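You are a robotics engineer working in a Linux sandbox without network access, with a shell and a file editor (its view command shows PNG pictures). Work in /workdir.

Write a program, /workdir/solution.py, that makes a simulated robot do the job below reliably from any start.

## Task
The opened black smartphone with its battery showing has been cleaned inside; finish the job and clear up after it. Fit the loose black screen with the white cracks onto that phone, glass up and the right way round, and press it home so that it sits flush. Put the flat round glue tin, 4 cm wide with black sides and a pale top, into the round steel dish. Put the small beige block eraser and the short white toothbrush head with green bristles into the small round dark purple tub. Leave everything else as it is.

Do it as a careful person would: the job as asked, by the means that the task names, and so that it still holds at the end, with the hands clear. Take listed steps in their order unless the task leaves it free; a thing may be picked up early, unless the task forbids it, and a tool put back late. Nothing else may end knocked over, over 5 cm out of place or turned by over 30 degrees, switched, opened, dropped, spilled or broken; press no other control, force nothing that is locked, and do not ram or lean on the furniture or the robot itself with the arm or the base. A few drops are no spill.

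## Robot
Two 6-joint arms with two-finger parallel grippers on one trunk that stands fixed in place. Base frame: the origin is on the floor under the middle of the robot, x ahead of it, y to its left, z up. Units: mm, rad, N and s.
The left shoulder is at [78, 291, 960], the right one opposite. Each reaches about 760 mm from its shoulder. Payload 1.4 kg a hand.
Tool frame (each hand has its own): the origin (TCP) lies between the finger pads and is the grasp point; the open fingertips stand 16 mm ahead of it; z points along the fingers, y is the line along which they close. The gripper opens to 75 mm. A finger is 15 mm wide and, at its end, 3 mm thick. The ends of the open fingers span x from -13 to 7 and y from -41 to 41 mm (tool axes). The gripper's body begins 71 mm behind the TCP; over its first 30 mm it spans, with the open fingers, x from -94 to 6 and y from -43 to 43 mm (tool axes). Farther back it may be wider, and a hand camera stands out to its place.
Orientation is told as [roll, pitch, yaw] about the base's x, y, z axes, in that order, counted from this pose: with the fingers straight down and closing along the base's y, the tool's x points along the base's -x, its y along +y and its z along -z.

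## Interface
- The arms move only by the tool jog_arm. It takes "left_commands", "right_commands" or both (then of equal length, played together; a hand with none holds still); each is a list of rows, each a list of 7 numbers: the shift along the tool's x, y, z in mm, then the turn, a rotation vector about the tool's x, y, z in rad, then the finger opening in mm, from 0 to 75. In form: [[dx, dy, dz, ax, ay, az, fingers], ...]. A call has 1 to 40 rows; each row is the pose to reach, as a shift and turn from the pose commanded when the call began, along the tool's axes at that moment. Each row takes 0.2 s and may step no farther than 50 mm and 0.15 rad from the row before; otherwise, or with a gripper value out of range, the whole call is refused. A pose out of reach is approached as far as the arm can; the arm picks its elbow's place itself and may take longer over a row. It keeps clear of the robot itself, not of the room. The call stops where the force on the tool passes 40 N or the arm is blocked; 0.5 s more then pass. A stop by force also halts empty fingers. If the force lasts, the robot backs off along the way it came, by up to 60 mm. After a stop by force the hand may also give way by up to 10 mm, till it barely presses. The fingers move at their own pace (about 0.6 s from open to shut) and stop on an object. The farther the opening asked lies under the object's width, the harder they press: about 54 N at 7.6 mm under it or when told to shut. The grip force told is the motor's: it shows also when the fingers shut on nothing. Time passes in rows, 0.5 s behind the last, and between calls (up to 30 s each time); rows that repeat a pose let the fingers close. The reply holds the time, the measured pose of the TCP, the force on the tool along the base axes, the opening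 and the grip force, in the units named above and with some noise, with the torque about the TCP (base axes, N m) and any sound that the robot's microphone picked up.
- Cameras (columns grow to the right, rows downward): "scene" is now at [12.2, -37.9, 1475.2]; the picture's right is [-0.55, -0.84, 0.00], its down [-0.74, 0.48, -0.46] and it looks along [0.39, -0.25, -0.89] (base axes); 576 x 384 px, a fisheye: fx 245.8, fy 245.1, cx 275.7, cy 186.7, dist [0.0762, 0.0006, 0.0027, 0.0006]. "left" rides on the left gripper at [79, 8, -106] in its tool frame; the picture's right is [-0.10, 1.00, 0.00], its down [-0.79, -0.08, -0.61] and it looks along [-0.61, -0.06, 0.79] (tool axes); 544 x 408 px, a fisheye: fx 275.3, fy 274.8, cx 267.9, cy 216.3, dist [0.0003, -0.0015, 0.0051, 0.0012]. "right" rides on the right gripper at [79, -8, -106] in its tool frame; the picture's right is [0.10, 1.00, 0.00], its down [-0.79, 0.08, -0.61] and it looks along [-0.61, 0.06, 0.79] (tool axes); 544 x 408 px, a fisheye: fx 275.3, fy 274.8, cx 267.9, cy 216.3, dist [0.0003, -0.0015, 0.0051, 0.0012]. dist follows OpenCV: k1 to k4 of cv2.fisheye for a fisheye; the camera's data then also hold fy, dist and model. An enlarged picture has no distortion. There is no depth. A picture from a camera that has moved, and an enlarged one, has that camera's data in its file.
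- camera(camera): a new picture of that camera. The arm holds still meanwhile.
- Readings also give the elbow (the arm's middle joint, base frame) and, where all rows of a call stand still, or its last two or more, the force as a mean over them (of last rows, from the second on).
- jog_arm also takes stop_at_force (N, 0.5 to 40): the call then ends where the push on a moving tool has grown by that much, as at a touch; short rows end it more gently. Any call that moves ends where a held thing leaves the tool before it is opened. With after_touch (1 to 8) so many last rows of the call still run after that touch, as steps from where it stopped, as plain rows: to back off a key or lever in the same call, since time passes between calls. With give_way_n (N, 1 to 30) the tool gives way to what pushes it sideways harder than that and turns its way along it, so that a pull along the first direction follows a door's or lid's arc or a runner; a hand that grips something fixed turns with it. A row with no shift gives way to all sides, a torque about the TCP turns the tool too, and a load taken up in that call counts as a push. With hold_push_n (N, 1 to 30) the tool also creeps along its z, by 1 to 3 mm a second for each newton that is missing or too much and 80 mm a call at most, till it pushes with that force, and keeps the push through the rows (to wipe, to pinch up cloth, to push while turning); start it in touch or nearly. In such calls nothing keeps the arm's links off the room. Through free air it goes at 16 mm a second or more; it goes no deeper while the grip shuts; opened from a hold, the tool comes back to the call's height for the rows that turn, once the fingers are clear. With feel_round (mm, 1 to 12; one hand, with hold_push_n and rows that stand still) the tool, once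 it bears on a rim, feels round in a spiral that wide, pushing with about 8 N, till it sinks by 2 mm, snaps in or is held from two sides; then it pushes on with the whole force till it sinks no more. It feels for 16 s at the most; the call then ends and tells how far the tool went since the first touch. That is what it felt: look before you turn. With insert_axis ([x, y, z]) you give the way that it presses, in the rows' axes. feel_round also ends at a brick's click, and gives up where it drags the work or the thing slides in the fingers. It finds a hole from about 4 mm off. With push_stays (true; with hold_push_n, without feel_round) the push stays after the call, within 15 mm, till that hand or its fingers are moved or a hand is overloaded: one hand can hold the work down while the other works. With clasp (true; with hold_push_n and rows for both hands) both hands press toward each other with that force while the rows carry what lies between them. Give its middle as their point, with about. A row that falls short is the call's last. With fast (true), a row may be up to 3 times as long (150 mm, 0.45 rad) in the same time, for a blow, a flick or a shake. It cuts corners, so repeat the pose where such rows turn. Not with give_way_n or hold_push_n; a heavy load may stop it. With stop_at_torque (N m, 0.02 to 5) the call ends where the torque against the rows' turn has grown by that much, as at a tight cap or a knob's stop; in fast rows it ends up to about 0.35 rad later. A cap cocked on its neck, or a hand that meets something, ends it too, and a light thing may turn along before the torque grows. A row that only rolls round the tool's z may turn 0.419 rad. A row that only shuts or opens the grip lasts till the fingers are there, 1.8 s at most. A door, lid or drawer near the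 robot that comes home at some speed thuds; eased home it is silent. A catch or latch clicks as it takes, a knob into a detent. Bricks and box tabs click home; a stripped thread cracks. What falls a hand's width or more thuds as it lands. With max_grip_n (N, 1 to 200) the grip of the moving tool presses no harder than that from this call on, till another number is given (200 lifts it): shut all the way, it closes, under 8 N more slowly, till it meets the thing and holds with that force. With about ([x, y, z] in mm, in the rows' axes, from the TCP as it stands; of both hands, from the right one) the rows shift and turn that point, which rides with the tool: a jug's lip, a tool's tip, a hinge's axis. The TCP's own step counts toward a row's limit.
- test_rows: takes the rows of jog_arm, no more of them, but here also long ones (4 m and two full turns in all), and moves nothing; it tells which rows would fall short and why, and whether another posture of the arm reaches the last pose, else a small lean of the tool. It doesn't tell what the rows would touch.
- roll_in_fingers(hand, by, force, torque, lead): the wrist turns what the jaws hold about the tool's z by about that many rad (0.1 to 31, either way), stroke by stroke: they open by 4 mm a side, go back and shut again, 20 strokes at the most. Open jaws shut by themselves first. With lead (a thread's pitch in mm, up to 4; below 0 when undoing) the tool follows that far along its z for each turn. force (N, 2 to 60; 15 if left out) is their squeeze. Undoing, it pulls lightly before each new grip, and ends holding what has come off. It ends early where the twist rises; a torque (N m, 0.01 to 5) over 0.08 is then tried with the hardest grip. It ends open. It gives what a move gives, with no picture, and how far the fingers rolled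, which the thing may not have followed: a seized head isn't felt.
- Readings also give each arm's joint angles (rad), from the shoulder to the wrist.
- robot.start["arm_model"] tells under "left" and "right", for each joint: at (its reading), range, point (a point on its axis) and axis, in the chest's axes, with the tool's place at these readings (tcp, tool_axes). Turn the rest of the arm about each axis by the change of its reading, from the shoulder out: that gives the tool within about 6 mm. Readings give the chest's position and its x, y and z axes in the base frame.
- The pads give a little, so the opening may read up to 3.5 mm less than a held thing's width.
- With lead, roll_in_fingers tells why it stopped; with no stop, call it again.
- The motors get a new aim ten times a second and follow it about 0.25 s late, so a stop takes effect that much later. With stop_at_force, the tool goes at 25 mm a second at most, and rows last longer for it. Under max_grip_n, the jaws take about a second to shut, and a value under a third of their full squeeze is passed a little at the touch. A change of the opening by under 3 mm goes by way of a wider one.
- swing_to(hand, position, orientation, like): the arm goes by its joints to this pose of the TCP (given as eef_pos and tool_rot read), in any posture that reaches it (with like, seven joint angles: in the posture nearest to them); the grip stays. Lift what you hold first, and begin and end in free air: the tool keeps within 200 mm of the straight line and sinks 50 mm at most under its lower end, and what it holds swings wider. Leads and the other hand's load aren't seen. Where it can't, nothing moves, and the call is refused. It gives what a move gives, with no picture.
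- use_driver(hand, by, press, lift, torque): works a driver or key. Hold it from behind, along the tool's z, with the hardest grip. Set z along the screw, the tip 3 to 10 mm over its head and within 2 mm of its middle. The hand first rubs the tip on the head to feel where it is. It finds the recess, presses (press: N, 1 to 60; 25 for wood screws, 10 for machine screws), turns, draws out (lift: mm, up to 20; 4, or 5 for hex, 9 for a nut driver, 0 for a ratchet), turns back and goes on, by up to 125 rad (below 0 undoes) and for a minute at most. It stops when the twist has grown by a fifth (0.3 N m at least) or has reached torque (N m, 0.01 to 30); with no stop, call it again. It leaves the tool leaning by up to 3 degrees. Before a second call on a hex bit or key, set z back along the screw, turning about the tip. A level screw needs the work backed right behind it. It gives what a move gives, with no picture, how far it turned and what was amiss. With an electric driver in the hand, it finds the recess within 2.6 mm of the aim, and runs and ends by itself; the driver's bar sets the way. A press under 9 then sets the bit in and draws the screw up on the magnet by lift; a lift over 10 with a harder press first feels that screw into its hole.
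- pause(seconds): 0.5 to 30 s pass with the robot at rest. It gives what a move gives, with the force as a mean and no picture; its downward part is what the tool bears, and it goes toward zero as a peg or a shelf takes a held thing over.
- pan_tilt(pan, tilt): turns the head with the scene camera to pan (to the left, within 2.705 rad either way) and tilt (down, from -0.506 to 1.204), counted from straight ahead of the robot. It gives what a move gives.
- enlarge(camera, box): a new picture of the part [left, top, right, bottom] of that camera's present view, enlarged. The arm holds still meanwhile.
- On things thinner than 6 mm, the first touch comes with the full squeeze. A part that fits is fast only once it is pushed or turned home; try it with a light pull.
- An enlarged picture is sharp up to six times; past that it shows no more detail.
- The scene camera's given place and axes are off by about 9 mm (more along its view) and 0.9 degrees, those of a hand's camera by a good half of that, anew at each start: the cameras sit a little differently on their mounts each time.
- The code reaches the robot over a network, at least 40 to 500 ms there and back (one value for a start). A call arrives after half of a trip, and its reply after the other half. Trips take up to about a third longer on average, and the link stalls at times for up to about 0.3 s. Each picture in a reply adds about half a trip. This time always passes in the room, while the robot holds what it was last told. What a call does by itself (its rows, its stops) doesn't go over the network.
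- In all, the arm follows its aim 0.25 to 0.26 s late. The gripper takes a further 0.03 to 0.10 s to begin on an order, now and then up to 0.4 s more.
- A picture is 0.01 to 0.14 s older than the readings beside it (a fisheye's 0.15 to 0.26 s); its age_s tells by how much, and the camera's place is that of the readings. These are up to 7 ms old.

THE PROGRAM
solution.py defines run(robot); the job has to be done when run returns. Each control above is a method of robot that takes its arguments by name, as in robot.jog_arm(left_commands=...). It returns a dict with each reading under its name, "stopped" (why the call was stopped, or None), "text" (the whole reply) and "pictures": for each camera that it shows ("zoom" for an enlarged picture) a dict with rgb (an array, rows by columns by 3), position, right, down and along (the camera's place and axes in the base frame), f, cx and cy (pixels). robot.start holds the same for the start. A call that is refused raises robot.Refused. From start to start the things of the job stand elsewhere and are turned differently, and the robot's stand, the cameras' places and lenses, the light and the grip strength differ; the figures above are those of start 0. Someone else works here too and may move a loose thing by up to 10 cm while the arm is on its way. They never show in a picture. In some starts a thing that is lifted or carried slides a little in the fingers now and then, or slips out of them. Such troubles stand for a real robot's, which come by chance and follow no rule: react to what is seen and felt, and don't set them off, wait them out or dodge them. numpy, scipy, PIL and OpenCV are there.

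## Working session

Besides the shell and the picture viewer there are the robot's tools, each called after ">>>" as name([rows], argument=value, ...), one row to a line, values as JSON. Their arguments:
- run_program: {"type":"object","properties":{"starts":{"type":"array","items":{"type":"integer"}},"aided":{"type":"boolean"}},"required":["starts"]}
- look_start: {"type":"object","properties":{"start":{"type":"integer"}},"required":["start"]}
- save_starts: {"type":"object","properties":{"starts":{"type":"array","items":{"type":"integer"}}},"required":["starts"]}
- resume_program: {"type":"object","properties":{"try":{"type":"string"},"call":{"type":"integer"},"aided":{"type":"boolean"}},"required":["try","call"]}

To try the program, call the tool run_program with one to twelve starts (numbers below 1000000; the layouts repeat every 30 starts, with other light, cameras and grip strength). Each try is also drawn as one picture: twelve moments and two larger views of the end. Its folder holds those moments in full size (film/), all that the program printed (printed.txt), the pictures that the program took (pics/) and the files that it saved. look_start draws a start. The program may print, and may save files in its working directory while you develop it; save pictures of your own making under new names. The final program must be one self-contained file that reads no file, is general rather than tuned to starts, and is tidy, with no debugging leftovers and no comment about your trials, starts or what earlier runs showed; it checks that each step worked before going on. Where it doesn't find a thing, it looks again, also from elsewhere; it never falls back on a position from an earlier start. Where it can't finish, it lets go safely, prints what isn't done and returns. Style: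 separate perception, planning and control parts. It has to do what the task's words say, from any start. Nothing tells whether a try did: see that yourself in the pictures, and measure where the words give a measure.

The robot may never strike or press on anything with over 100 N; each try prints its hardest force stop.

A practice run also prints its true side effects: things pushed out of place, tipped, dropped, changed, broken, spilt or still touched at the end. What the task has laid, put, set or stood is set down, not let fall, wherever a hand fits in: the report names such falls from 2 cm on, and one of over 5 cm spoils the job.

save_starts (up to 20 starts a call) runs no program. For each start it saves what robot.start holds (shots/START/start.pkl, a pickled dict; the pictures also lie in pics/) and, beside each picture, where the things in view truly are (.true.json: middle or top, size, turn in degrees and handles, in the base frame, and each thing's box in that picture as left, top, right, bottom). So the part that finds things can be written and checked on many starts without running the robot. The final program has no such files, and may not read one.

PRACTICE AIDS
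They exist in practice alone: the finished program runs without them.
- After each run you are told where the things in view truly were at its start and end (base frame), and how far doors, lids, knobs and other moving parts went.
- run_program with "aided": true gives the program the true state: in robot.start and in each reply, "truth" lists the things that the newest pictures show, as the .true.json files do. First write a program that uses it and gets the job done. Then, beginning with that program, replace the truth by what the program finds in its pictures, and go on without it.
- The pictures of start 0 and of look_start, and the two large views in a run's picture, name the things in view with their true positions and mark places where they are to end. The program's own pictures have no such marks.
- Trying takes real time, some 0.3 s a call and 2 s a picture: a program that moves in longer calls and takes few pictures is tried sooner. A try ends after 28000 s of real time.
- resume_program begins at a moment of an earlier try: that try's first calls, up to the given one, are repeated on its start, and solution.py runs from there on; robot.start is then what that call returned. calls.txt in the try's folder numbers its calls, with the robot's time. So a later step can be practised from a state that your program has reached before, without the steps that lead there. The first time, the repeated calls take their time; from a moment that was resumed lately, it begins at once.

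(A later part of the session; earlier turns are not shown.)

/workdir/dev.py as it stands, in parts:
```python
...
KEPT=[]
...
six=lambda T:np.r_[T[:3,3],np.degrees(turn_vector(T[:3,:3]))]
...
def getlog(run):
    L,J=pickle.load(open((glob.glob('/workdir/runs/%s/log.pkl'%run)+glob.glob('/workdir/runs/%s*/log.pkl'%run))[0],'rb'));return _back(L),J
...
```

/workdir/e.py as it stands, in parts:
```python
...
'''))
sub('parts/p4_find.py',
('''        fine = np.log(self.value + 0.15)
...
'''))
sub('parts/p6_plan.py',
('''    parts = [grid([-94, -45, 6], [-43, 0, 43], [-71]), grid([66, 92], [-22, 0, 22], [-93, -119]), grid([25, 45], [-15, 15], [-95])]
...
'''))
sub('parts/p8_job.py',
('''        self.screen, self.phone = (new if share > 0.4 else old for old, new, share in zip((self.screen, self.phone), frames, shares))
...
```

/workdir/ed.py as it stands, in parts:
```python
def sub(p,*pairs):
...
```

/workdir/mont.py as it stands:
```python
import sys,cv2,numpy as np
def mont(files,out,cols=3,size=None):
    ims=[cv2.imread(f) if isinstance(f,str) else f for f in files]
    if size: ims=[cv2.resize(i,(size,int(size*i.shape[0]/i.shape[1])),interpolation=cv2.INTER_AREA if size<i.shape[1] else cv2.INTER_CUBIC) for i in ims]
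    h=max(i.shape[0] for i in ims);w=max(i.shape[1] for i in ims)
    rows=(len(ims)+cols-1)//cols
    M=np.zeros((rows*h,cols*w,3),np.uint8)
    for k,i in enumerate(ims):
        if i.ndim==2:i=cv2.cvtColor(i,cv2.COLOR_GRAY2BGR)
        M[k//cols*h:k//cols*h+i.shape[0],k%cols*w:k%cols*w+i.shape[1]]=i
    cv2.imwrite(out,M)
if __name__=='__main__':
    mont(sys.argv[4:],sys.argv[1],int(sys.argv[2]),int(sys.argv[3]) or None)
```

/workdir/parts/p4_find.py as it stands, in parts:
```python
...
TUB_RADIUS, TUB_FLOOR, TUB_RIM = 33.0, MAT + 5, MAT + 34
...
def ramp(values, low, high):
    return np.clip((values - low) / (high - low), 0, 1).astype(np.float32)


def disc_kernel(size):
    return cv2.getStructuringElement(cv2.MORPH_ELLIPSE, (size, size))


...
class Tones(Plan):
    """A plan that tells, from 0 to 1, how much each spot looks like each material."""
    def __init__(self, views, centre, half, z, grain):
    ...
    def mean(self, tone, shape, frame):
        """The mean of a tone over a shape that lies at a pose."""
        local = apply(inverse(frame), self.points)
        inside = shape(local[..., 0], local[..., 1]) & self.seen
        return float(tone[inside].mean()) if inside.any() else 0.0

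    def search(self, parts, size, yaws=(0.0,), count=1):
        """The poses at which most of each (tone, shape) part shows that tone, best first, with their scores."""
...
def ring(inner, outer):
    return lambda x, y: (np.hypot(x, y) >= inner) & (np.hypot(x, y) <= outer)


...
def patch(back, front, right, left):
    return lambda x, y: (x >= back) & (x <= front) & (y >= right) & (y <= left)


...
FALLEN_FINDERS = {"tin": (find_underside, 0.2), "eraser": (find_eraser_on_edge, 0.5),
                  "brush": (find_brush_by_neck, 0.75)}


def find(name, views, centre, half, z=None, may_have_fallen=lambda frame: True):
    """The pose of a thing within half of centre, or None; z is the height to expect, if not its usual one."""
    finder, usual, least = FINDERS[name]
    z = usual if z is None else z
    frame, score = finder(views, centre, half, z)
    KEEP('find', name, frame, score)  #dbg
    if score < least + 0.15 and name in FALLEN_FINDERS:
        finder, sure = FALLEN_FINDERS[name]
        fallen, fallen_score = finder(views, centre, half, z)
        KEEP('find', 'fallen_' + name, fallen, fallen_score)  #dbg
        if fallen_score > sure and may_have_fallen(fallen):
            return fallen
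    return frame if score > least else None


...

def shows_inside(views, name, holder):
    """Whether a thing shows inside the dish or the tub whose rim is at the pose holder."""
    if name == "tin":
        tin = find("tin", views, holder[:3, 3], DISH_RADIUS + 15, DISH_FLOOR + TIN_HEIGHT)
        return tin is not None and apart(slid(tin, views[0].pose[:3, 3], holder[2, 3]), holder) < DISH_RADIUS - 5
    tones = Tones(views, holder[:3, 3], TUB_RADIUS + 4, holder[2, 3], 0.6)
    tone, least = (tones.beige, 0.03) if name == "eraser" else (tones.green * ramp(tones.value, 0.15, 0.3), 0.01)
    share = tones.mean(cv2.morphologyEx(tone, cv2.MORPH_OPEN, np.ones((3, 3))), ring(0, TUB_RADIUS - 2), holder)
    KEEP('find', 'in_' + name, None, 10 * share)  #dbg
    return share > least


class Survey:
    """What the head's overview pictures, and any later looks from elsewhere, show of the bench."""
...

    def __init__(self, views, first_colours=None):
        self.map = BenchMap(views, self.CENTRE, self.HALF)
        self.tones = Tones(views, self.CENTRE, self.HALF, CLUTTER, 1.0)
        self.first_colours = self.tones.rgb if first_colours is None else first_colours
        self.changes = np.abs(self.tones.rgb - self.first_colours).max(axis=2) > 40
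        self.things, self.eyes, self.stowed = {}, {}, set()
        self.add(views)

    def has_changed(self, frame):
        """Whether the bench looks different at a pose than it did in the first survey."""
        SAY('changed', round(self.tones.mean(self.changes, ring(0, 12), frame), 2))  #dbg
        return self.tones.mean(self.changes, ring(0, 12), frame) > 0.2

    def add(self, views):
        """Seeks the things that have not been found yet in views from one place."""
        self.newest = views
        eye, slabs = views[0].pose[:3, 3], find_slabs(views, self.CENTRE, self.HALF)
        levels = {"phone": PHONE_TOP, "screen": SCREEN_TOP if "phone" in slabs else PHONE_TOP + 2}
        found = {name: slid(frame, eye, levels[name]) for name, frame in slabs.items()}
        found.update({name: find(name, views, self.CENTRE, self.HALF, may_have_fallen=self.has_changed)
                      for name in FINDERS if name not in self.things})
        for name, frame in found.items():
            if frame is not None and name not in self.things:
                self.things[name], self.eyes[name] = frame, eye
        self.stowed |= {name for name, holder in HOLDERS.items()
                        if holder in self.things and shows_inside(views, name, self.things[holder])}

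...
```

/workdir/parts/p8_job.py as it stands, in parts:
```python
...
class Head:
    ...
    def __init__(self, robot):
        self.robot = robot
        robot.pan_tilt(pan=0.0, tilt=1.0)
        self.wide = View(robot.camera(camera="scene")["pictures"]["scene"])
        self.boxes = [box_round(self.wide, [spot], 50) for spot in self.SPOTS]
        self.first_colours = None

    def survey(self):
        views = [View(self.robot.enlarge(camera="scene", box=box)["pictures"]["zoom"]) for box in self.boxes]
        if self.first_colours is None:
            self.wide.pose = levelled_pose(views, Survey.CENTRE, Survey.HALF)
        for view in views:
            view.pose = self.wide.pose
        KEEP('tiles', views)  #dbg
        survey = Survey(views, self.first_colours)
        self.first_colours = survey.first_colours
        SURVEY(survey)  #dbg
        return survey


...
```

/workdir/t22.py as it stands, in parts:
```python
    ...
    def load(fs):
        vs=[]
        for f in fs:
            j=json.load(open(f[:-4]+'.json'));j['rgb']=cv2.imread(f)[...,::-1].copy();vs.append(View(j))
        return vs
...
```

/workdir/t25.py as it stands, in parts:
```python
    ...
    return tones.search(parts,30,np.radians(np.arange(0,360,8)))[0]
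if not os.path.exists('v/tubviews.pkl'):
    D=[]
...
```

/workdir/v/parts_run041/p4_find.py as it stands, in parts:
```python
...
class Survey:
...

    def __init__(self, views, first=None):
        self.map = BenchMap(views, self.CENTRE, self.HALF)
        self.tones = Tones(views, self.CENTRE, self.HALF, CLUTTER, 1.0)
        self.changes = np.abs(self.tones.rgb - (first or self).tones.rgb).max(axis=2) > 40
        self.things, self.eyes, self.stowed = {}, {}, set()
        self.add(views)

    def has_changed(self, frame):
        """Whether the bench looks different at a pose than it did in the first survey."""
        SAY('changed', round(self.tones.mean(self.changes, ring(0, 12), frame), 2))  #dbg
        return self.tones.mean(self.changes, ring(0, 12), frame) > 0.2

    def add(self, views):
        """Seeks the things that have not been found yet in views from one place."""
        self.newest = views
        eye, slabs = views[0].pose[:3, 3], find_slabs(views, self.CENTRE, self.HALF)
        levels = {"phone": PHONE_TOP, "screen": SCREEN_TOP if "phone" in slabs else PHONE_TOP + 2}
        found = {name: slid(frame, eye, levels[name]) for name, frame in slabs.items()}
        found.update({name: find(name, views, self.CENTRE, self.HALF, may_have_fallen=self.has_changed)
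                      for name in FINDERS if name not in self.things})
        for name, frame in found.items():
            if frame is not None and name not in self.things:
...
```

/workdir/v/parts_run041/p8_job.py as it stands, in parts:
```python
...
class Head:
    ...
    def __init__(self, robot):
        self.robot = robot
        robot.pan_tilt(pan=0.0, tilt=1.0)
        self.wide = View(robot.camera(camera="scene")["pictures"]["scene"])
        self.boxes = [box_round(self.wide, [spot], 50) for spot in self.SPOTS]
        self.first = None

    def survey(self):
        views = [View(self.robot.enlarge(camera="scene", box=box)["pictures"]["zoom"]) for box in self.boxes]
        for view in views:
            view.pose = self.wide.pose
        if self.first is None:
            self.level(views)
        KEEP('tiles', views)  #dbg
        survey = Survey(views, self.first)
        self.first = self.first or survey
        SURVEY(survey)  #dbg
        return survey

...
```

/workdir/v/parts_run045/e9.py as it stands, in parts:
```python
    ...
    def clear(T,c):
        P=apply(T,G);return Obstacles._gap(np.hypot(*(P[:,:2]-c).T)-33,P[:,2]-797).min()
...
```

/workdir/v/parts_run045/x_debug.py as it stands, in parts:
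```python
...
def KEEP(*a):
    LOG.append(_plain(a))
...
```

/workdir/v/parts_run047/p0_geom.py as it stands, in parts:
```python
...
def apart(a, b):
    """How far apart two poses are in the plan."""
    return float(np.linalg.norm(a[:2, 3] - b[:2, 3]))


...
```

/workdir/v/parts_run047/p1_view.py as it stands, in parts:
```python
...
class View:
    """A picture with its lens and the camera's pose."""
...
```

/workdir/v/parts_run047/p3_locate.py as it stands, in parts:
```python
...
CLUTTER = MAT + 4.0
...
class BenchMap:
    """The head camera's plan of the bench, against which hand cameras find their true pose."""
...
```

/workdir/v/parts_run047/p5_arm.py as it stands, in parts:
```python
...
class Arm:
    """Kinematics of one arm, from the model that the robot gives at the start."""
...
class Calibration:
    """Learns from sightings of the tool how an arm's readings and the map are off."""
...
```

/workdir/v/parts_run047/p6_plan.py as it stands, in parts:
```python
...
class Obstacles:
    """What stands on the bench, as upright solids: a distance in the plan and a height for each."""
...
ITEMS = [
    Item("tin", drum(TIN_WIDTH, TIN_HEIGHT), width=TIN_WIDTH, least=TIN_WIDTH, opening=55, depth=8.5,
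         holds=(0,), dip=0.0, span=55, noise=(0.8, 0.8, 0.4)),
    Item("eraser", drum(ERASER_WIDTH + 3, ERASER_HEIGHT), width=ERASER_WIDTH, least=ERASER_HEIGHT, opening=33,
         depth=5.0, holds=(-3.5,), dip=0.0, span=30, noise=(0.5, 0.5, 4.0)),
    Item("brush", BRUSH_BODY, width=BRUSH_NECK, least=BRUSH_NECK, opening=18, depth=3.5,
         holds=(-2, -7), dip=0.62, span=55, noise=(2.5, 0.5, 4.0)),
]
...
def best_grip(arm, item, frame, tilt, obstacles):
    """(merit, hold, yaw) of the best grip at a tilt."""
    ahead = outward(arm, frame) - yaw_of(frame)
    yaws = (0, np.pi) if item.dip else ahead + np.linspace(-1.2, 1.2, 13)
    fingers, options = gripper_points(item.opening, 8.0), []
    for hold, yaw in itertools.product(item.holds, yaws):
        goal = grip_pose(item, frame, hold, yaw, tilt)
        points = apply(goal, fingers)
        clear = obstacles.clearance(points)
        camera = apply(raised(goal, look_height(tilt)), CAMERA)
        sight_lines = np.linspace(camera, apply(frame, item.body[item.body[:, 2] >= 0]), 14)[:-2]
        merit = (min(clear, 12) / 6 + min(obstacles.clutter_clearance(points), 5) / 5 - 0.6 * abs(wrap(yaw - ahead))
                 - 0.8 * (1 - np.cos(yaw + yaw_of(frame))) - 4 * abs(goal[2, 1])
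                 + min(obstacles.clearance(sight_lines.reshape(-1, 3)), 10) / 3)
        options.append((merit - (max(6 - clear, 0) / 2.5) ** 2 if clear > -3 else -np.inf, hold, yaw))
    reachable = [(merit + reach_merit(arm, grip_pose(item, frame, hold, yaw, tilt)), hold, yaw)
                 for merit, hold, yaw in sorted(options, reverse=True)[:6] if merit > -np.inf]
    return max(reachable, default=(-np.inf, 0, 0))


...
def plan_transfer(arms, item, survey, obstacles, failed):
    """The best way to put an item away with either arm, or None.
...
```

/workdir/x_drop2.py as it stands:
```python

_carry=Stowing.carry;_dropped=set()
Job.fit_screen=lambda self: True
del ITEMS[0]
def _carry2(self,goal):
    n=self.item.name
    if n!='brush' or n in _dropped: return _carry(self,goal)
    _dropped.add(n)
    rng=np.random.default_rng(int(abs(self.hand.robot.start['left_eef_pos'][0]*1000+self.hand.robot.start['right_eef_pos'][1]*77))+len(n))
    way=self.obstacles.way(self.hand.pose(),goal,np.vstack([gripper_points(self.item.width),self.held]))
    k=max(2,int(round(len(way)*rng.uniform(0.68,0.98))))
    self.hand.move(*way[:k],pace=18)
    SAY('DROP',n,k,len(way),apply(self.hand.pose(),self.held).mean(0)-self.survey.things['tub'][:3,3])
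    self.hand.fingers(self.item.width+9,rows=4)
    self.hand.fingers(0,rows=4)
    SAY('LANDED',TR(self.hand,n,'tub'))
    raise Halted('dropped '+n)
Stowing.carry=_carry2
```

```bash
cd /workdir; cat > t26.py <<'E'
from dev import *
def SAY(*a): pass
def in_tub(views,tub):
    tones = Tones(views, tub[:3, 3], TUB_RADIUS + 4, tub[2, 3], 0.6)
    edge = ramp(cv2.morphologyEx(tones.value, cv2.MORPH_GRADIENT, disc_kernel(3))/(tones.value+0.4), 0.15, 0.3)
    edge=cv2.dilate(edge,disc_kernel(3))
    inside=tones.pale*(np.linalg.norm(tones.points-tub[:3,3],axis=-1)<TUB_RADIUS).astype(np.float32)
    parts=[(inside, patch(-14, 0, -2, 2)), (inside, patch(3, 14, -3, 3)),(inside, patch(14, 24, -3, 3)),(edge, patch(-14,0,3,4)), (edge, patch(-14,0,-4,-3))]
    return tones.search(parts,30,np.radians(np.arange(0,360,8)))[0]
def mk(d):
    v=View.__new__(View);v.__dict__.update(d);return v
for r,tub,T in pickle.load(open('v/tubviews.pkl','rb')):
    out=[]
    for vs in T:
        vs=[mk(d) for d in vs]
        F,s=in_tub(vs,tub);out.append('%.2f%s'%(s,'G' if shows_inside(vs,'brush',tub) else ''))
    print(r,*out,end=' | ')
E
python3 t26.py
```

```text
044_start70 0.06 0.05 0.06 0.15G | 044_start71 0.09 0.08 0.06 0.19G | 044_start74 0.09 0.06 0.06 0.15G | 044_start76 0.07 0.05 0.05 0.20G | 044_start77 0.08 0.08 0.11 0.20G | 044_start79 0.08 0.07 0.06 0.10G | 044_start80 0.12 0.12 0.06 0.23G | 045_start72 0.08 0.08 0.06 0.19G | 045_start73 0.08 0.08 0.05 0.18G | 045_start75 0.11 0.10 0.08 0.14G | 045_start78 0.10 0.09 0.09 0.25G | 045_start81 0.08 0.07 0.04 0.23G | 045_start82 0.12 0.08 0.09 0.18G | 048_start0 0.12 0.12 0.08 0.11G | 048_start2 0.11 0.11 0.15 0.21G | 048_start4 0.06 0.05 0.01 0.11G | 048_start5 0.10 0.09 0.09 0.41G | 049_start1 0.11 0.09 0.09 0.25G | 049_start3 0.08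 0.06 0.50 0.51 | 049_start6 0.11 0.09 0.09 0.09 | 049_start7 0.07 0.07 0.06 0.10G | 049_start8 0.09 0.09 0.11 0.26G | 049_start9 0.07 0.10 0.90 0.90 | 037_start10 0.07 0.07 0.27G 0.27G | 037_start14 0.08 0.05 0.05 0.08G | 037_start2 0.11 0.07 0.07 0.31G | 037_start4 0.05 0.07 0.07 0.16G | 037_start5 0.10 0.06 0.06 0.24G | 037_start7 0.07 0.04 0.24G 0.24G | 
```

```bash
cd /workdir; python3 - <<'E'
from ed import sub
sub('parts/p4_find.py',
('''"brush": (find_brush_by_neck, 0.75)}''','''"brush": (find_brush_by_neck, 0.6)}'''),
('''def find(name, views, centre, half, z=None, may_have_fallen=lambda frame: True):
    """The pose of a thing within half of centre, or None; z is the height to expect, if not its usual one."""
    finder, usual, least = FINDERS[name]
    z = usual if z is None else z
    frame, score = finder(views, centre, half, z)
    KEEP('find', name, frame, score)  #dbg
''','''def find(name, views, centre, half, z=None, may_stand=lambda frame: True, may_have_fallen=lambda frame: True):
    """The pose of a thing within half of centre, or None; z is the height to expect, if not its usual one."""
    finder, usual, least = FINDERS[name]
    z = usual if z is None else z
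    frame, score = finder(views, centre, half, z)
    KEEP('find', name, frame, score)  #dbg
    score *= score > least + 0.15 or may_stand(frame)
'''),
('''    KEEP('find', 'in_' + name, None, 10 * share)  #dbg
    return share > least
''','''    KEEP('find', 'in_' + name, None, 10 * share)  #dbg
    return share > least or name == "brush" and shows_brush_back(tones, holder)
'''),
('''def shows_inside(views, name, holder):''','''def shows_brush_back(tones, tub):
    """Whether the white back of a brush shows in the tub; unlike the sheen on its floor, the neck has sharp edges."""
    slope = cv2.morphologyEx(tones.value, cv2.MORPH_GRADIENT, disc_kernel(3)) / (tones.value + 0.4)
    edge = cv2.dilate(ramp(slope, 0.15, 0.3), disc_kernel(3))
    white = tones.pale * (np.linalg.norm(tones.points - tub[:3, 3], axis=-1) < TUB_RADIUS)
    parts = [(white, patch(-14, 0, -2, 2)), (white, patch(3, 14, -3, 3)), (white, patch(14, 24, -3, 3)),
             (edge, patch(-14, 0, 3, 4)), (edge, patch(-14, 0, -4, -3))]
    KEEP('find', 'back', None, tones.search(parts, 30, np.radians(np.arange(0, 360, 8)))[0][1])  #dbg
    return tones.search(parts, 30, np.radians(np.arange(0, 360, 8)))[0][1] > 0.33


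def shows_inside(views, name, holder):'''),
('''    def __init__(self, views, first_colours=None):
        self.map = BenchMap(views, self.CENTRE, self.HALF)
        self.tones = Tones(views, self.CENTRE, self.HALF, CLUTTER, 1.0)
        self.first_colours = self.tones.rgb if first_colours is None else first_colours
        self.changes = np.abs(self.tones.rgb - self.first_colours).max(axis=2) > 40
        self.things, self.eyes, self.stowed = {}, {}, set()
        self.add(views)

    def has_changed(self, frame):
        """Whether the bench looks different at a pose than it did in the first survey."""
        SAY('changed', round(self.tones.mean(self.changes, ring(0, 12), frame), 2))  #dbg
        return self.tones.mean(self.changes, ring(0, 12), frame) > 0.2
''','''    def __init__(self, views, first=None):
        """first holds the colours and the things of the first survey."""
        self.map = BenchMap(views, self.CENTRE, self.HALF)
        self.tones = Tones(views, self.CENTRE, self.HALF, CLUTTER, 1.0)
        self.things, self.eyes, self.stowed = {}, {}, set()
        self.first = first_colours, self.first_things = first or (self.tones.rgb, self.things)
        self.changes = np.abs(self.tones.rgb - first_colours).max(axis=2) > 40
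        self.add(views)

    def has_changed(self, frame):
        """Whether the bench looks different at a pose than it did in the first survey."""
        SAY('changed', round(self.tones.mean(self.changes, ring(0, 12), frame), 2))  #dbg
        return self.tones.mean(self.changes, ring(0, 12), frame) > 0.12

    def _find(self, name, views):
        """Seeks a thing all over the bench; a faint likeness counts only at its first place or a changed one."""
        def may_stand(frame):
            return apart(frame, self.first_things.get(name, frame)) < 15 or self.has_changed(frame)

        return find(name, views, self.CENTRE, self.HALF, may_stand=may_stand, may_have_fallen=self.has_changed)
'''),
('''        found.update({name: find(name, views, self.CENTRE, self.HALF, may_have_fallen=self.has_changed)
                      for name in FINDERS if name not in self.things})
''','''        found.update({name: self._find(name, views) for name in FINDERS if name not in self.things})
'''))
sub('parts/p8_job.py',
('''        self.first_colours = None
''','''        self.first = None
'''),
('''        if self.first_colours is None:''','''        if self.first is None:'''),
('''        survey = Survey(views, self.first_colours)
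        self.first_colours = survey.first_colours
''','''        survey = Survey(views, self.first)
        self.first = survey.first
'''))
E
grep -n "first_colours" parts/*.py *.py | grep -v "^solution"
```

```text
parts/p4_find.py:425:        self.first = first_colours, self.first_things = first or (self.tones.rgb, self.things)
parts/p4_find.py:426:        self.changes = np.abs(self.tones.rgb - first_colours).max(axis=2) > 40
t19.py:18:for _ in range(3): s=timed("survey",lambda:Survey(vs,s.first_colours))
```

```bash
cd /workdir; python3 - <<'E'
from ed import sub
sub('parts/p4_find.py',
('''    """The pose of a thing within half of centre, or None; z is the height to expect, if not its usual one."""
''','''    """The pose of a thing within half of centre, or None; z is the height to expect, if not its usual one.

    A faint likeness counts only where may_stand allows, and that of a fallen thing where may_have_fallen does.
    """
'''),
('''    score *= score > least + 0.15 or may_stand(frame)
    if score < least + 0.15 and name in FALLEN_FINDERS:
''','''    if score > least + 0.15:
        return frame
    if name in FALLEN_FINDERS:
'''),
('''    return frame if score > least else None
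''','''    return frame if score > least and may_stand(frame) else None
'''),
('''        """first holds the colours and the things of the first survey."""
''','''        """first holds the colours and the things of the first survey, unless this is the first."""
'''),
('''        self.first = first_colours, self.first_things = first or (self.tones.rgb, self.things)
        self.changes = np.abs(self.tones.rgb - first_colours).max(axis=2) > 40
''','''        self.first_colours, self.first_things = first or (self.tones.rgb, self.things)
        self.changes = np.abs(self.tones.rgb - self.first_colours).max(axis=2) > 40
'''),
('''        """Seeks a thing all over the bench; a faint likeness counts only at its first place or a changed one."""
''','''        """Seeks a thing all over the bench; it can only have come to a new place if that place has changed."""
'''))
sub('parts/p8_job.py',('''        self.first = survey.first
''','''        self.first = survey.first_colours, survey.first_things
'''))
E
cat > t27.py <<'E'
from dev import *
def SAY(*a): pass
# negatives from hand views of the tub, and the wedged brush's plan
out=[]
for r in sorted(glob.glob('/workdir/runs/04[458]_*')):
    try: L,J=getlog(r.split('/')[-1])
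    except Exception: continue
    for e in L:
        if e[0]=='holder' and e[1]=='tub':
            KEPT.clear();tub=e[5] if e[5] is not None else e[4]
            shows_inside([e[2]],'brush',tub);out+=['%.2f'%k[3] for k in KEPT if k[1]=='back']
        if e[0] in('sight','close') and e[1]=='brush':
            pass
    del L,J
print(*out)
L,J=getlog('049_start6');T=[e[1] for e in L if e[0]=='tiles'];del L,J
s0=Survey(T[0]);s=Survey(T[2],(s0.first_colours,s0.first_things));del s0
print({n:six(F).round(0) for n,F in s.things.items()},s.stowed)
start=pickle.load(open(sorted(glob.glob('/workdir/shots/*/start.pkl'))[0],'rb'))
arms={k:Calibration(Arm(start,k)).arm for k in('left','right')}
del s.things['tin']
for holds in ((-2,-7),(-2,-7,-16),(-2,-7,-22)):
    ITEMS[2].holds=holds
    p=plan_transfer(arms,ITEMS[2],s,Obstacles(s,'brush'),[])
    print(holds,p and (p.side,p.hold,p.grip_yaw,p.grip_tilt,p.merit))
E
python3 t27.py
```

```text
0.03 0.06 0.03 0.03 0.03 0.03 0.02 0.04 0.03 0.05 0.02 0.03 0.03 0.03 0.02 0.04 0.03 0.03 0.03 0.04 0.02 0.03 0.03 0.05 0.02 0.04 0.04 0.02 0.03 0.02
changed 0.32
{'screen': array([384., -60., 766.,  -0.,   0.,  88.]), 'phone': array([460., -65., 770.,  -0.,   0.,  86.]), 'tin': array([468.,  73., 774.,   0.,   0.,   0.]), 'eraser': array([402.,  64., 772.,   0.,   0.,   0.]), 'brush': array([443.,  45., 766.,   0.,   0.,  96.]), 'tub': array([397.,  63., 797.,   0.,  -0.,  -0.]), 'dish': array([661.,  11., 812.,   0.,   0.,   0.])} {'eraser'}
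(-2, -7) ('right', -7, 0, 0.78, np.float64(-7.356875210710044))
(-2, -7, -16) ('right', -16, 0, 0.7, np.float64(0.18841815562590303))
(-2, -7, -22) ('right', -22, 0, 0.6, np.float64(-4.786177137668387))
```

```bash
cd /workdir; python3 - <<'E'
from ed import sub
sub('parts/p6_plan.py',("holds=(-2, -7), dip","holds=(-2, -7, -16), dip"),
('''- 4 * abs(goal[2, 1])
''','''- 4 * abs(goal[2, 1]) - (hold / 13) ** 4
'''))
E
cat > t28.py <<'E'
from dev import *
def SAY(*a): pass
start=pickle.load(open(sorted(glob.glob('/workdir/shots/*/start.pkl'))[0],'rb'))
arms={k:Calibration(Arm(start,k)).arm for k in('left','right')}
for r in ['045_start72','045_start73','045_start75','045_start81','044_start70','044_start74','044_start77','044_start79']:
    L,J=getlog(r);T=[e[1] for e in L if e[0]=='tiles'];del L,J
    s=Survey(T[-2]);out=[]
    for holds in ((-2,-7),(-2,-7,-16)):
        ITEMS[2].holds=holds
        p=plan_transfer(arms,ITEMS[2],s,Obstacles(s,'brush'),[]) if 'brush' in s.things else None
        out.append(p and (p.side,p.hold,p.grip_yaw,p.grip_tilt,round(float(p.merit),2)))
    print(r,*out);KEPT.clear()
E
python3 t28.py; sed -i 's/^del ITEMS\[0\]$//; s/uniform(0.68,0.98)/uniform(0.5,0.82)/' x_drop2.py; ./mk.sh x_drop2.py
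```

```text
045_start72 ('left', -2, 0, 0.5, 6.62) ('left', -2, 0, 0.5, 6.62)
045_start73 ('left', -2, 0, 0.6, 6.58) ('left', -2, 0, 0.6, 6.58)
045_start75 ('left', -2, 0, 0.5, 7.86) ('left', -2, 0, 0.5, 7.86)
045_start81 ('left', -2, 0, 0.5, 6.89) ('left', -2, 0, 0.5, 6.89)
044_start70 ('left', -2, 0, 0.5, 6.8) ('left', -2, 0, 0.5, 6.8)
044_start74 ('left', -2, 0, 0.5, 7.28) ('left', -2, 0, 0.5, 7.28)
044_start77 ('left', -2, 0, 0.7, 6.2) ('left', -2, 0, 0.7, 6.2)
044_start79 ('left', -2, 0, 0.5, 6.74) ('left', -2, 0, 0.5, 6.74)
```

>>> run_program(starts=[6,10,11,12,13,14], aided=true)

```text
start 6: the program ran to its end; ended at 261 s after 126 calls; force stops 0; side effects: none; picture: runs/050_start6/film.png
truly, at the start (base frame, mm): cracked phone middle [459.0, -44.0, 766.0], turned -93.0 degrees; UV glue tin middle [465.0, 95.0, 768.0], turned -90.0 degrees; screw dish top [658.0, 35.0, 784.0], turned -90.0 degrees; rubber eraser middle [581.0, -55.0, 773.0], turned -90.0 degrees; screw tub middle [397.0, 84.0, 779.0], turned 178.0 degrees; toothbrush head middle [523.0, 94.0, 769.0], turned -43.0 degrees; cracked screen middle [383.0, -40.0, 765.0], turned -92.0 degrees; steel spatula middle [408.0, -204.0, 765.0], turned 54.0 degrees; black tweezers arm middle [446.0, -199.0, 767.0], turned to 3.0 degrees (shut 3.0, open 0.0); black tweezers middle [453.0, -195.0, 764.0], turned 29.0 degrees; phone battery middle [458.0, -54.0, 766.0], turned -93.0 degrees; glue crumb middle [397.0, -269.0, 764.0], turned -90.0 degrees; glue syringe plunger middle [467.0, -208.0, 766.0], slid to 0.0 (shut 0.0, open 19.0); tape wad middle [391.0, 292.0, 761.0], turned -90.0 degrees; glue syringe middle [499.0, -189.0, 766.0], turned -150.0 degrees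; backlight panel middle [476.0, 225.0, 761.0], turned -177.0 degrees
truly, at the end (base frame, mm): cracked phone middle [459.0, -44.0, 766.0], turned -93.0 degrees; UV glue tin middle [645.0, 38.0, 790.0], turned -121.0 degrees; screw dish top [658.0, 35.0, 784.0], turned -90.0 degrees; rubber eraser middle [393.0, 77.0, 771.0], turned -61.0 degrees; screw tub middle [395.0, 78.0, 779.0], turned -178.0 degrees; toothbrush head middle [397.0, 88.0, 784.0], turned -33.0 degrees; laminator lid middle [486.0, 452.0, 861.0], turned to -0.0 degrees (shut 0.0, open 100.0); tape wad middle [391.0, 292.0, 761.0], turned -90.0 degrees; contact strip middle [388.0, 279.0, 760.0], turned -90.0 degrees; contact strip middle [394.0, 277.0, 760.0], turned -90.0 degrees; data plug middle [391.0, -331.0, 768.0], turned 165.0 degrees; glue crumb middle [397.0, -269.0, 764.0], turned -90.0 degrees; abrasive pad middle [408.0, -363.0, 767.0], turned -91.0 degrees; flux syringe plunger middle [437.0, -290.0, 766.0], slid to 0.0 (shut 0.0, open 19.0); steel spatula middle [408.0, -204.0, 765.0], turned 54.0 degrees; vacuum laminator middle [485.0, 452.0, 806.0], turned -90.0 degrees
truly, parts that move: black tweezers arm turns from 3 (shut) to 0 (open) degrees: 3 at the start, 3 to 3 on the way, 3 at the end; glue syringe plunger slides from 0 (shut) to 19 (open) mm: 0 at the start, 0 to 0 on the way, 0 at the end; flux syringe plunger slides from 0 (shut) to 19 (open) mm: 0 at the start, 0 to 0 on the way, 0 at the end; laminator power switch turns from -12 (shut) to 12 (open) degrees: -12 at the start, -12 to -12 on the way, -12 at the end; laminator lid turns from 0 (shut) to 100 (open) degrees: -0 at the start, -0 to -0 on the way, -0 at the end; laminator start button slides from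 0 (shut) to 2 (open) mm: -0 at the start, -0 to -0 on the way, -0 at the end; steel tweezers arm turns from 3 (shut) to 0 (open) degrees: 3 at the start, 3 to 3 on the way, 3 at the end
Starting over: dropped brush
The job is done.

start 10: the program ran to its end; ended at 577 s after 213 calls; force stops 0; side effects: none; picture: runs/050_start10/film.png
truly, at the start (base frame, mm): cracked phone middle [459.0, -94.0, 766.0], turned -93.0 degrees; UV glue tin middle [465.0, 45.0, 768.0], turned -90.0 degrees; screw dish top [658.0, -15.0, 784.0], turned -90.0 degrees; rubber eraser middle [581.0, -105.0, 773.0], turned -90.0 degrees; screw tub middle [380.0, 44.0, 781.0], turned -8.0 degrees; toothbrush head middle [523.0, 44.0, 769.0], turned -43.0 degrees; cracked screen middle [383.0, -90.0, 765.0], turned -92.0 degrees; tape wad middle [391.0, 242.0, 761.0], turned -90.0 degrees; steel spatula middle [408.0, -254.0, 765.0], turned 54.0 degrees; phone battery middle [458.0, -104.0, 766.0], turned -93.0 degrees; black tweezers arm middle [446.0, -249.0, 767.0], turned to 3.0 degrees (shut 3.0, open 0.0); backlight panel middle [476.0, 175.0, 761.0], turned -177.0 degrees; black tweezers middle [453.0, -245.0, 764.0], turned 29.0 degrees; glue crumb middle [397.0, -319.0, 764.0], turned -90.0 degrees; glue syringe plunger middle [467.0, -258.0, 766.0], slid to 0.0 (shut 0.0, open 19.0); laminator power switch middle [347.0, 375.0, 809.0], turned to -12.0 degrees (shut -12.0, open 12.0)
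truly, at the end (base frame, mm): cracked phone middle [459.0, -94.0, 766.0], turned -93.0 degrees; UV glue tin middle [642.0, -22.0, 790.0], turned -139.0 degrees; screw dish top [658.0, -15.0, 784.0], turned -90.0 degrees; rubber eraser middle [381.0, 44.0, 773.0], turned -52.0 degrees; screw tub middle [380.0, 44.0, 781.0], turned -8.0 degrees; toothbrush head middle [492.0, 51.0, 769.0], turned 165.0 degrees; laminator lid middle [486.0, 402.0, 861.0], turned to -0.0 degrees (shut 0.0, open 100.0); vacuum laminator middle [485.0, 402.0, 806.0], turned -90.0 degrees; tape wad middle [391.0, 242.0, 761.0], turned -90.0 degrees; glue crumb middle [397.0, -319.0, 764.0], turned -90.0 degrees; data plug middle [391.0, -381.0, 768.0], turned 165.0 degrees; steel spatula middle [408.0, -254.0, 765.0], turned 54.0 degrees; flux syringe plunger middle [437.0, -340.0, 766.0], slid to 0.0 (shut 0.0, open 19.0); abrasive pad middle [408.0, -413.0, 767.0], turned -91.0 degrees; black tweezers arm middle [446.0, -249.0, 767.0], turned to 3.0 degrees (shut 3.0, open 0.0); black tweezers middle [453.0, -245.0, 764.0], turned 29.0 degrees
truly, parts that move: black tweezers arm turns from 3 (shut) to 0 (open) degrees: 3 at the start, 3 to 3 on the way, 3 at the end; glue syringe plunger slides from 0 (shut) to 19 (open) mm: 0 at the start, 0 to 0 on the way, 0 at the end; laminator power switch turns from -12 (shut) to 12 (open) degrees: -12 at the start, -12 to -12 on the way, -12 at the end; flux syringe plunger slides from 0 (shut) to 19 (open) mm: 0 at the start, 0 to 0 on the way, 0 at the end; laminator lid turns from 0 (shut) to 100 (open) degrees: -0 at the start, -0 to -0 on the way, -0 at the end; laminator start button slides from 0 (shut) to 2 (open) mm: -0 at the start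, -0 to -0 on the way, -0 at the end; three key slides from 0 (shut) to 1 (open) mm: -0 at the start, -0 to -0 on the way, -0 at the end; six key slides from 0 (shut) to 1 (open) mm: -0 at the start, -0 to -0 on the way, -0 at the end
Starting over: the tin has moved
Starting over: dropped brush
Starting over: the brush is not where it was
Starting over: the brush is not where it was
Starting over: the brush is not where it was
Starting over: the brush is not where it was
Starting over: the brush is not where it was
Starting over: the brush is not where it was
Starting over: the brush is not where it was
Starting over: the brush is not where it was
Starting over: the brush is not where it was
Starting over: the brush is not where it was
Starting over: the brush is not where it was
Not done: the brush is not in the tub

start 11: the program ran to its end; ended at 305 s after 122 calls; force stops 0; side effects: none; picture: runs/050_start11/film.png
truly, at the start (base frame, mm): cracked phone middle [459.0, -44.0, 766.0], turned -93.0 degrees; UV glue tin middle [465.0, 95.0, 768.0], turned -90.0 degrees; screw dish top [658.0, 35.0, 784.0], turned -90.0 degrees; rubber eraser middle [581.0, -55.0, 773.0], turned -90.0 degrees; screw tub middle [387.0, 94.0, 781.0], turned -91.0 degrees; toothbrush head middle [523.0, 94.0, 769.0], turned -43.0 degrees; cracked screen middle [383.0, -40.0, 765.0], turned -92.0 degrees; steel spatula middle [408.0, -204.0, 765.0], turned 54.0 degrees; phone battery middle [458.0, -54.0, 766.0], turned -93.0 degrees; black tweezers arm middle [446.0, -199.0, 767.0], turned to 3.0 degrees (shut 3.0, open 0.0); black tweezers middle [453.0, -195.0, 764.0], turned 29.0 degrees; tape wad middle [391.0, 292.0, 761.0], turned -90.0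 degrees; glue syringe middle [499.0, -189.0, 766.0], turned -150.0 degrees; backlight panel middle [476.0, 225.0, 761.0], turned -177.0 degrees; flux syringe plunger middle [437.0, -290.0, 766.0], slid to 0.0 (shut 0.0, open 19.0); charging port flex middle [534.0, 116.0, 766.0], turned -118.0 degrees
truly, at the end (base frame, mm): cracked phone middle [459.0, -44.0, 766.0], turned -93.0 degrees; UV glue tin middle [640.0, 41.0, 790.0], turned -156.0 degrees; screw dish top [658.0, 35.0, 784.0], turned -90.0 degrees; rubber eraser middle [390.0, 96.0, 773.0], turned -64.0 degrees; screw tub middle [387.0, 94.0, 781.0], turned -91.0 degrees; toothbrush head middle [384.0, 96.0, 784.0], turned -48.0 degrees; laminator lid middle [486.0, 452.0, 861.0], turned to -0.0 degrees (shut 0.0, open 100.0); data plug middle [391.0, -330.0, 768.0], turned 165.0 degrees; glue crumb middle [397.0, -269.0, 764.0], turned -90.0 degrees; abrasive pad middle [408.0, -363.0, 767.0], turned -91.0 degrees; flux syringe plunger middle [437.0, -290.0, 766.0], slid to 0.0 (shut 0.0, open 19.0); steel spatula middle [408.0, -204.0, 765.0], turned 54.0 degrees; steel tweezers arm middle [463.0, -308.0, 767.0], turned to 3.0 degrees (shut 3.0, open 0.0); steel tweezers middle [469.0, -306.0, 764.0], turned 16.0 degrees; flux syringe middle [474.0, -279.0, 766.0], turned -164.0 degrees; black tweezers arm middle [446.0, -199.0, 767.0], turned to 3.0 degrees (shut 3.0, open 0.0)
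truly, parts that move: black tweezers arm turns from 3 (shut) to 0 (open) degrees: 3 at the start, 3 to 3 on the way, 3 at the end; flux syringe plunger slides from 0 (shut) to 19 (open) mm: 0 at the start, 0 to 0 on the way, 0 at the end; laminator power switch turns from -12 (shut) to 12 (open) degrees: -12 at the start, -12 to -12 on the way, -12 at the end; laminator lid turns from 0 (shut) to 100 (open) degrees: -0 at the start, -0 to -0 on the way, -0 at the end; laminator start button slides from 0 (shut) to 2 (open) mm: -0 at the start, -0 to -0 on the way, -0 at the end; steel tweezers arm turns from 3 (shut) to 0 (open) degrees: 3 at the start, 3 to 3 on the way, 3 at the end; glue syringe plunger slides from 0 (shut) to 19 (open) mm: 0 at the start, 0 to 0 on the way, 0 at the end
Starting over: dropped brush
The job is done.

start 12: the program ran to its end; ended at 311 s after 128 calls; force stops 0; side effects: none; picture: runs/050_start12/film.png
truly, at the start (base frame, mm): cracked phone middle [459.0, -44.0, 766.0], turned -93.0 degrees; UV glue tin middle [465.0, 95.0, 768.0], turned -90.0 degrees; screw dish top [658.0, 35.0, 784.0], turned -90.0 degrees; rubber eraser middle [581.0, -55.0, 773.0], turned -90.0 degrees; screw tub middle [385.0, 93.0, 781.0], turned 167.0 degrees; toothbrush head middle [523.0, 94.0, 769.0], turned -43.0 degrees; cracked screen middle [383.0, -40.0, 765.0], turned -92.0 degrees; steel spatula middle [408.0, -204.0, 765.0], turned 54.0 degrees; phone battery middle [458.0, -54.0, 766.0], turned -93.0 degrees; black tweezers arm middle [446.0, -199.0, 767.0], turned to 3.0 degrees (shut 3.0, open 0.0); black tweezers middle [453.0, -195.0, 764.0], turned 29.0 degrees; glue syringe plunger middle [467.0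, -208.0, 766.0], slid to 0.0 (shut 0.0, open 19.0); glue crumb middle [397.0, -269.0, 764.0], turned -90.0 degrees; tape wad middle [391.0, 292.0, 761.0], turned -90.0 degrees; glue syringe middle [499.0, -189.0, 766.0], turned -150.0 degrees; backlight panel middle [476.0, 225.0, 761.0], turned -177.0 degrees
truly, at the end (base frame, mm): cracked phone middle [459.0, -44.0, 766.0], turned -93.0 degrees; UV glue tin middle [639.0, 40.0, 790.0], turned -157.0 degrees; screw dish top [658.0, 35.0, 784.0], turned -90.0 degrees; rubber eraser middle [385.0, 85.0, 773.0], turned -66.0 degrees; screw tub middle [382.0, 87.0, 780.0], turned 165.0 degrees; toothbrush head middle [388.0, 105.0, 785.0], turned -35.0 degrees; laminator lid middle [486.0, 452.0, 861.0], turned to -0.0 degrees (shut 0.0, open 100.0); data plug middle [391.0, -331.0, 768.0], turned 165.0 degrees; glue crumb middle [397.0, -269.0, 764.0], turned -90.0 degrees; tape wad middle [391.0, 292.0, 761.0], turned -90.0 degrees; contact strip middle [388.0, 279.0, 760.0], turned -90.0 degrees; contact strip middle [394.0, 277.0, 760.0], turned -90.0 degrees; abrasive pad middle [408.0, -363.0, 767.0], turned -91.0 degrees; flux syringe plunger middle [437.0, -290.0, 766.0], slid to 0.0 (shut 0.0, open 19.0); steel spatula middle [408.0, -204.0, 765.0], turned 54.0 degrees; steel tweezers arm middle [463.0, -308.0, 767.0], turned to 3.0 degrees (shut 3.0, open 0.0)
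truly, parts that move: black tweezers arm turns from 3 (shut) to 0 (open) degrees: 3 at the start, 3 to 3 on the way, 3 at the end; glue syringe plunger slides from 0 (shut) to 19 (open) mm: 0 at the start, 0 to 0 on the way, 0 at the end; flux syringe plunger slides from 0 (shut) to 19 (open) mm: 0 at the start, 0 to 0 on the way, 0 at the end; laminator power switch turns from -12 (shut) to 12 (open) degrees: -12 at the start, -12 to -12 on the way, -12 at the end; laminator lid turns from 0 (shut) to 100 (open) degrees: -0 at the start, -0 to -0 on the way, -0 at the end; laminator start button slides from 0 (shut) to 2 (open) mm: -0 at the start, -0 to -0 on the way, -0 at the end; steel tweezers arm turns from 3 (shut) to 0 (open) degrees: 3 at the start, 3 to 3 on the way, 3 at the end
Starting over: dropped brush
The job is done.

start 13: the program ran to its end; ended at 267 s after 120 calls; force stops 0; side effects: none; picture: runs/050_start13/film.png
truly, at the start (base frame, mm): cracked phone middle [459.0, -94.0, 766.0], turned -93.0 degrees; UV glue tin middle [460.0, 32.0, 768.0], turned 8.0 degrees; screw dish top [658.0, -15.0, 784.0], turned -90.0 degrees; rubber eraser middle [581.0, -105.0, 773.0], turned -90.0 degrees; screw tub middle [390.0, 49.0, 780.0], turned -90.0 degrees; toothbrush head middle [523.0, 44.0, 769.0], turned -43.0 degrees; cracked screen middle [383.0, -90.0, 765.0], turned -92.0 degrees; tape wad middle [391.0, 242.0, 761.0], turned -90.0 degrees; phone battery middle [458.0, -104.0, 766.0], turned -93.0 degrees; steel spatula middle [408.0, -254.0, 765.0], turned 54.0 degrees; black tweezers arm middle [446.0, -249.0, 767.0], turned to 3.0 degrees (shut 3.0, open 0.0); backlight panel middle [476.0, 175.0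, 761.0], turned -177.0 degrees; black tweezers middle [453.0, -245.0, 764.0], turned 29.0 degrees; laminator power switch middle [347.0, 375.0, 809.0], turned to -12.0 degrees (shut -12.0, open 12.0); glue syringe plunger middle [467.0, -258.0, 766.0], slid to 0.0 (shut 0.0, open 19.0); glue crumb middle [397.0, -319.0, 764.0], turned -90.0 degrees
truly, at the end (base frame, mm): cracked phone middle [459.0, -94.0, 766.0], turned -93.0 degrees; UV glue tin middle [648.0, -5.0, 790.0], turned -21.0 degrees; screw dish top [658.0, -15.0, 784.0], turned -90.0 degrees; rubber eraser middle [391.0, 48.0, 773.0], turned -64.0 degrees; screw tub middle [389.0, 48.0, 780.0], turned -90.0 degrees; toothbrush head middle [388.0, 51.0, 783.0], turned -34.0 degrees; laminator lid middle [486.0, 402.0, 861.0], turned to -0.0 degrees (shut 0.0, open 100.0); glue crumb middle [397.0, -319.0, 764.0], turned -90.0 degrees; vacuum laminator middle [485.0, 402.0, 806.0], turned -90.0 degrees; data plug middle [391.0, -381.0, 768.0], turned 165.0 degrees; tape wad middle [391.0, 242.0, 761.0], turned -90.0 degrees; steel spatula middle [408.0, -254.0, 765.0], turned 54.0 degrees; contact strip middle [388.0, 229.0, 760.0], turned -90.0 degrees; contact strip middle [394.0, 227.0, 760.0], turned -90.0 degrees
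truly, parts that move: black tweezers arm turns from 3 (shut) to 0 (open) degrees: 3 at the start, 3 to 3 on the way, 3 at the end; laminator power switch turns from -12 (shut) to 12 (open) degrees: -12 at the start, -12 to -12 on the way, -12 at the end; glue syringe plunger slides from 0 (shut) to 19 (open) mm: 0 at the start, 0 to 0 on the way, 0 at the end; flux syringe plunger slides from 0 (shut) to 19 (open) mm: 0 at the start, 0 to 0 on the way, 0 at the end; laminator lid turns from 0 (shut) to 100 (open) degrees: -0 at the start, -0 to -0 on the way, -0 at the end; laminator start button slides from 0 (shut) to 2 (open) mm: -0 at the start, -0 to -0 on the way, -0 at the end; three key slides from 0 (shut) to 1 (open) mm: -0 at the start, -0 to -0 on the way, -0 at the end; six key slides from 0 (shut) to 1 (open) mm: -0 at the start, -0 to -0 on the way, -0 at the end
Starting over: dropped brush
The job is done.

start 14: the program ran to its end; ended at 312 s after 137 calls; force stops 0; side effects: none; picture: runs/050_start14/film.png
truly, at the start (base frame, mm): cracked phone middle [459.0, -44.0, 766.0], turned -93.0 degrees; UV glue tin middle [465.0, 95.0, 768.0], turned -90.0 degrees; screw dish top [658.0, 35.0, 784.0], turned -90.0 degrees; rubber eraser middle [581.0, -55.0, 773.0], turned -90.0 degrees; screw tub middle [392.0, 87.0, 780.0], turned 85.0 degrees; toothbrush head middle [523.0, 94.0, 769.0], turned -43.0 degrees; data plug middle [391.0, -330.0, 768.0], turned 165.0 degrees; abrasive pad middle [408.0, -363.0, 767.0], turned -91.0 degrees; tape wad middle [391.0, 292.0, 761.0], turned -90.0 degrees; glue crumb middle [397.0, -269.0, 764.0], turned -90.0 degrees; flux syringe plunger middle [437.0, -290.0, 766.0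], slid to 0.0 (shut 0.0, open 19.0); backlight panel middle [476.0, 225.0, 761.0], turned -177.0 degrees; steel tweezers arm middle [463.0, -308.0, 767.0], turned to 3.0 degrees (shut 3.0, open 0.0); steel tweezers middle [469.0, -306.0, 764.0], turned 16.0 degrees; back film middle [469.0, -346.0, 766.0], turned -90.0 degrees; flux syringe middle [474.0, -279.0, 766.0], turned -164.0 degrees
truly, at the end (base frame, mm): cracked phone middle [459.0, -44.0, 766.0], turned -93.0 degrees; UV glue tin middle [645.0, 27.0, 790.0], turned -136.0 degrees; screw dish top [658.0, 35.0, 784.0], turned -90.0 degrees; rubber eraser middle [395.0, 86.0, 772.0], turned -63.0 degrees; screw tub middle [392.0, 86.0, 780.0], turned 85.0 degrees; toothbrush head middle [382.0, 88.0, 775.0], turned 112.0 degrees; laminator lid middle [486.0, 452.0, 861.0], turned to -0.0 degrees (shut 0.0, open 100.0); data plug middle [391.0, -330.0, 768.0], turned 165.0 degrees; glue crumb middle [397.0, -269.0, 764.0], turned -90.0 degrees; tape wad middle [391.0, 292.0, 761.0], turned -90.0 degrees; contact strip middle [388.0, 279.0, 760.0], turned -90.0 degrees; contact strip middle [393.0, 277.0, 760.0], turned -90.0 degrees; abrasive pad middle [408.0, -363.0, 767.0], turned -91.0 degrees; flux syringe plunger middle [437.0, -290.0, 766.0], slid to 0.0 (shut 0.0, open 19.0); steel spatula middle [408.0, -204.0, 765.0], turned 54.0 degrees; steel tweezers arm middle [463.0, -308.0, 767.0], turned to 3.0 degrees (shut 3.0, open 0.0)
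truly, parts that move: flux syringe plunger slides from 0 (shut) to 19 (open) mm: 0 at the start, 0 to 0 on the way, 0 at the end; steel tweezers arm turns from 3 (shut) to 0 (open) degrees: 3 at the start, 3 to 3 on the way, 3 at the end; black tweezers arm turns from 3 (shut) to 0 (open) degrees: 3 at the start, 3 to 3 on the way, 3 at the end; laminator power switch turns from -12 (shut) to 12 (open) degrees: -12 at the start, -12 to -12 on the way, -12 at the end; laminator lid turns from 0 (shut) to 100 (open) degrees: -0 at the start, -0 to -0 on the way, -0 at the end; laminator start button slides from 0 (shut) to 2 (open) mm: -0 at the start, -0 to -0 on the way, -0 at the end; glue syringe plunger slides from 0 (shut) to 19 (open) mm: 0 at the start, 0 to 0 on the way, 0 at the end
Starting over: the tin has moved
Starting over: dropped brush
The job is done.
```

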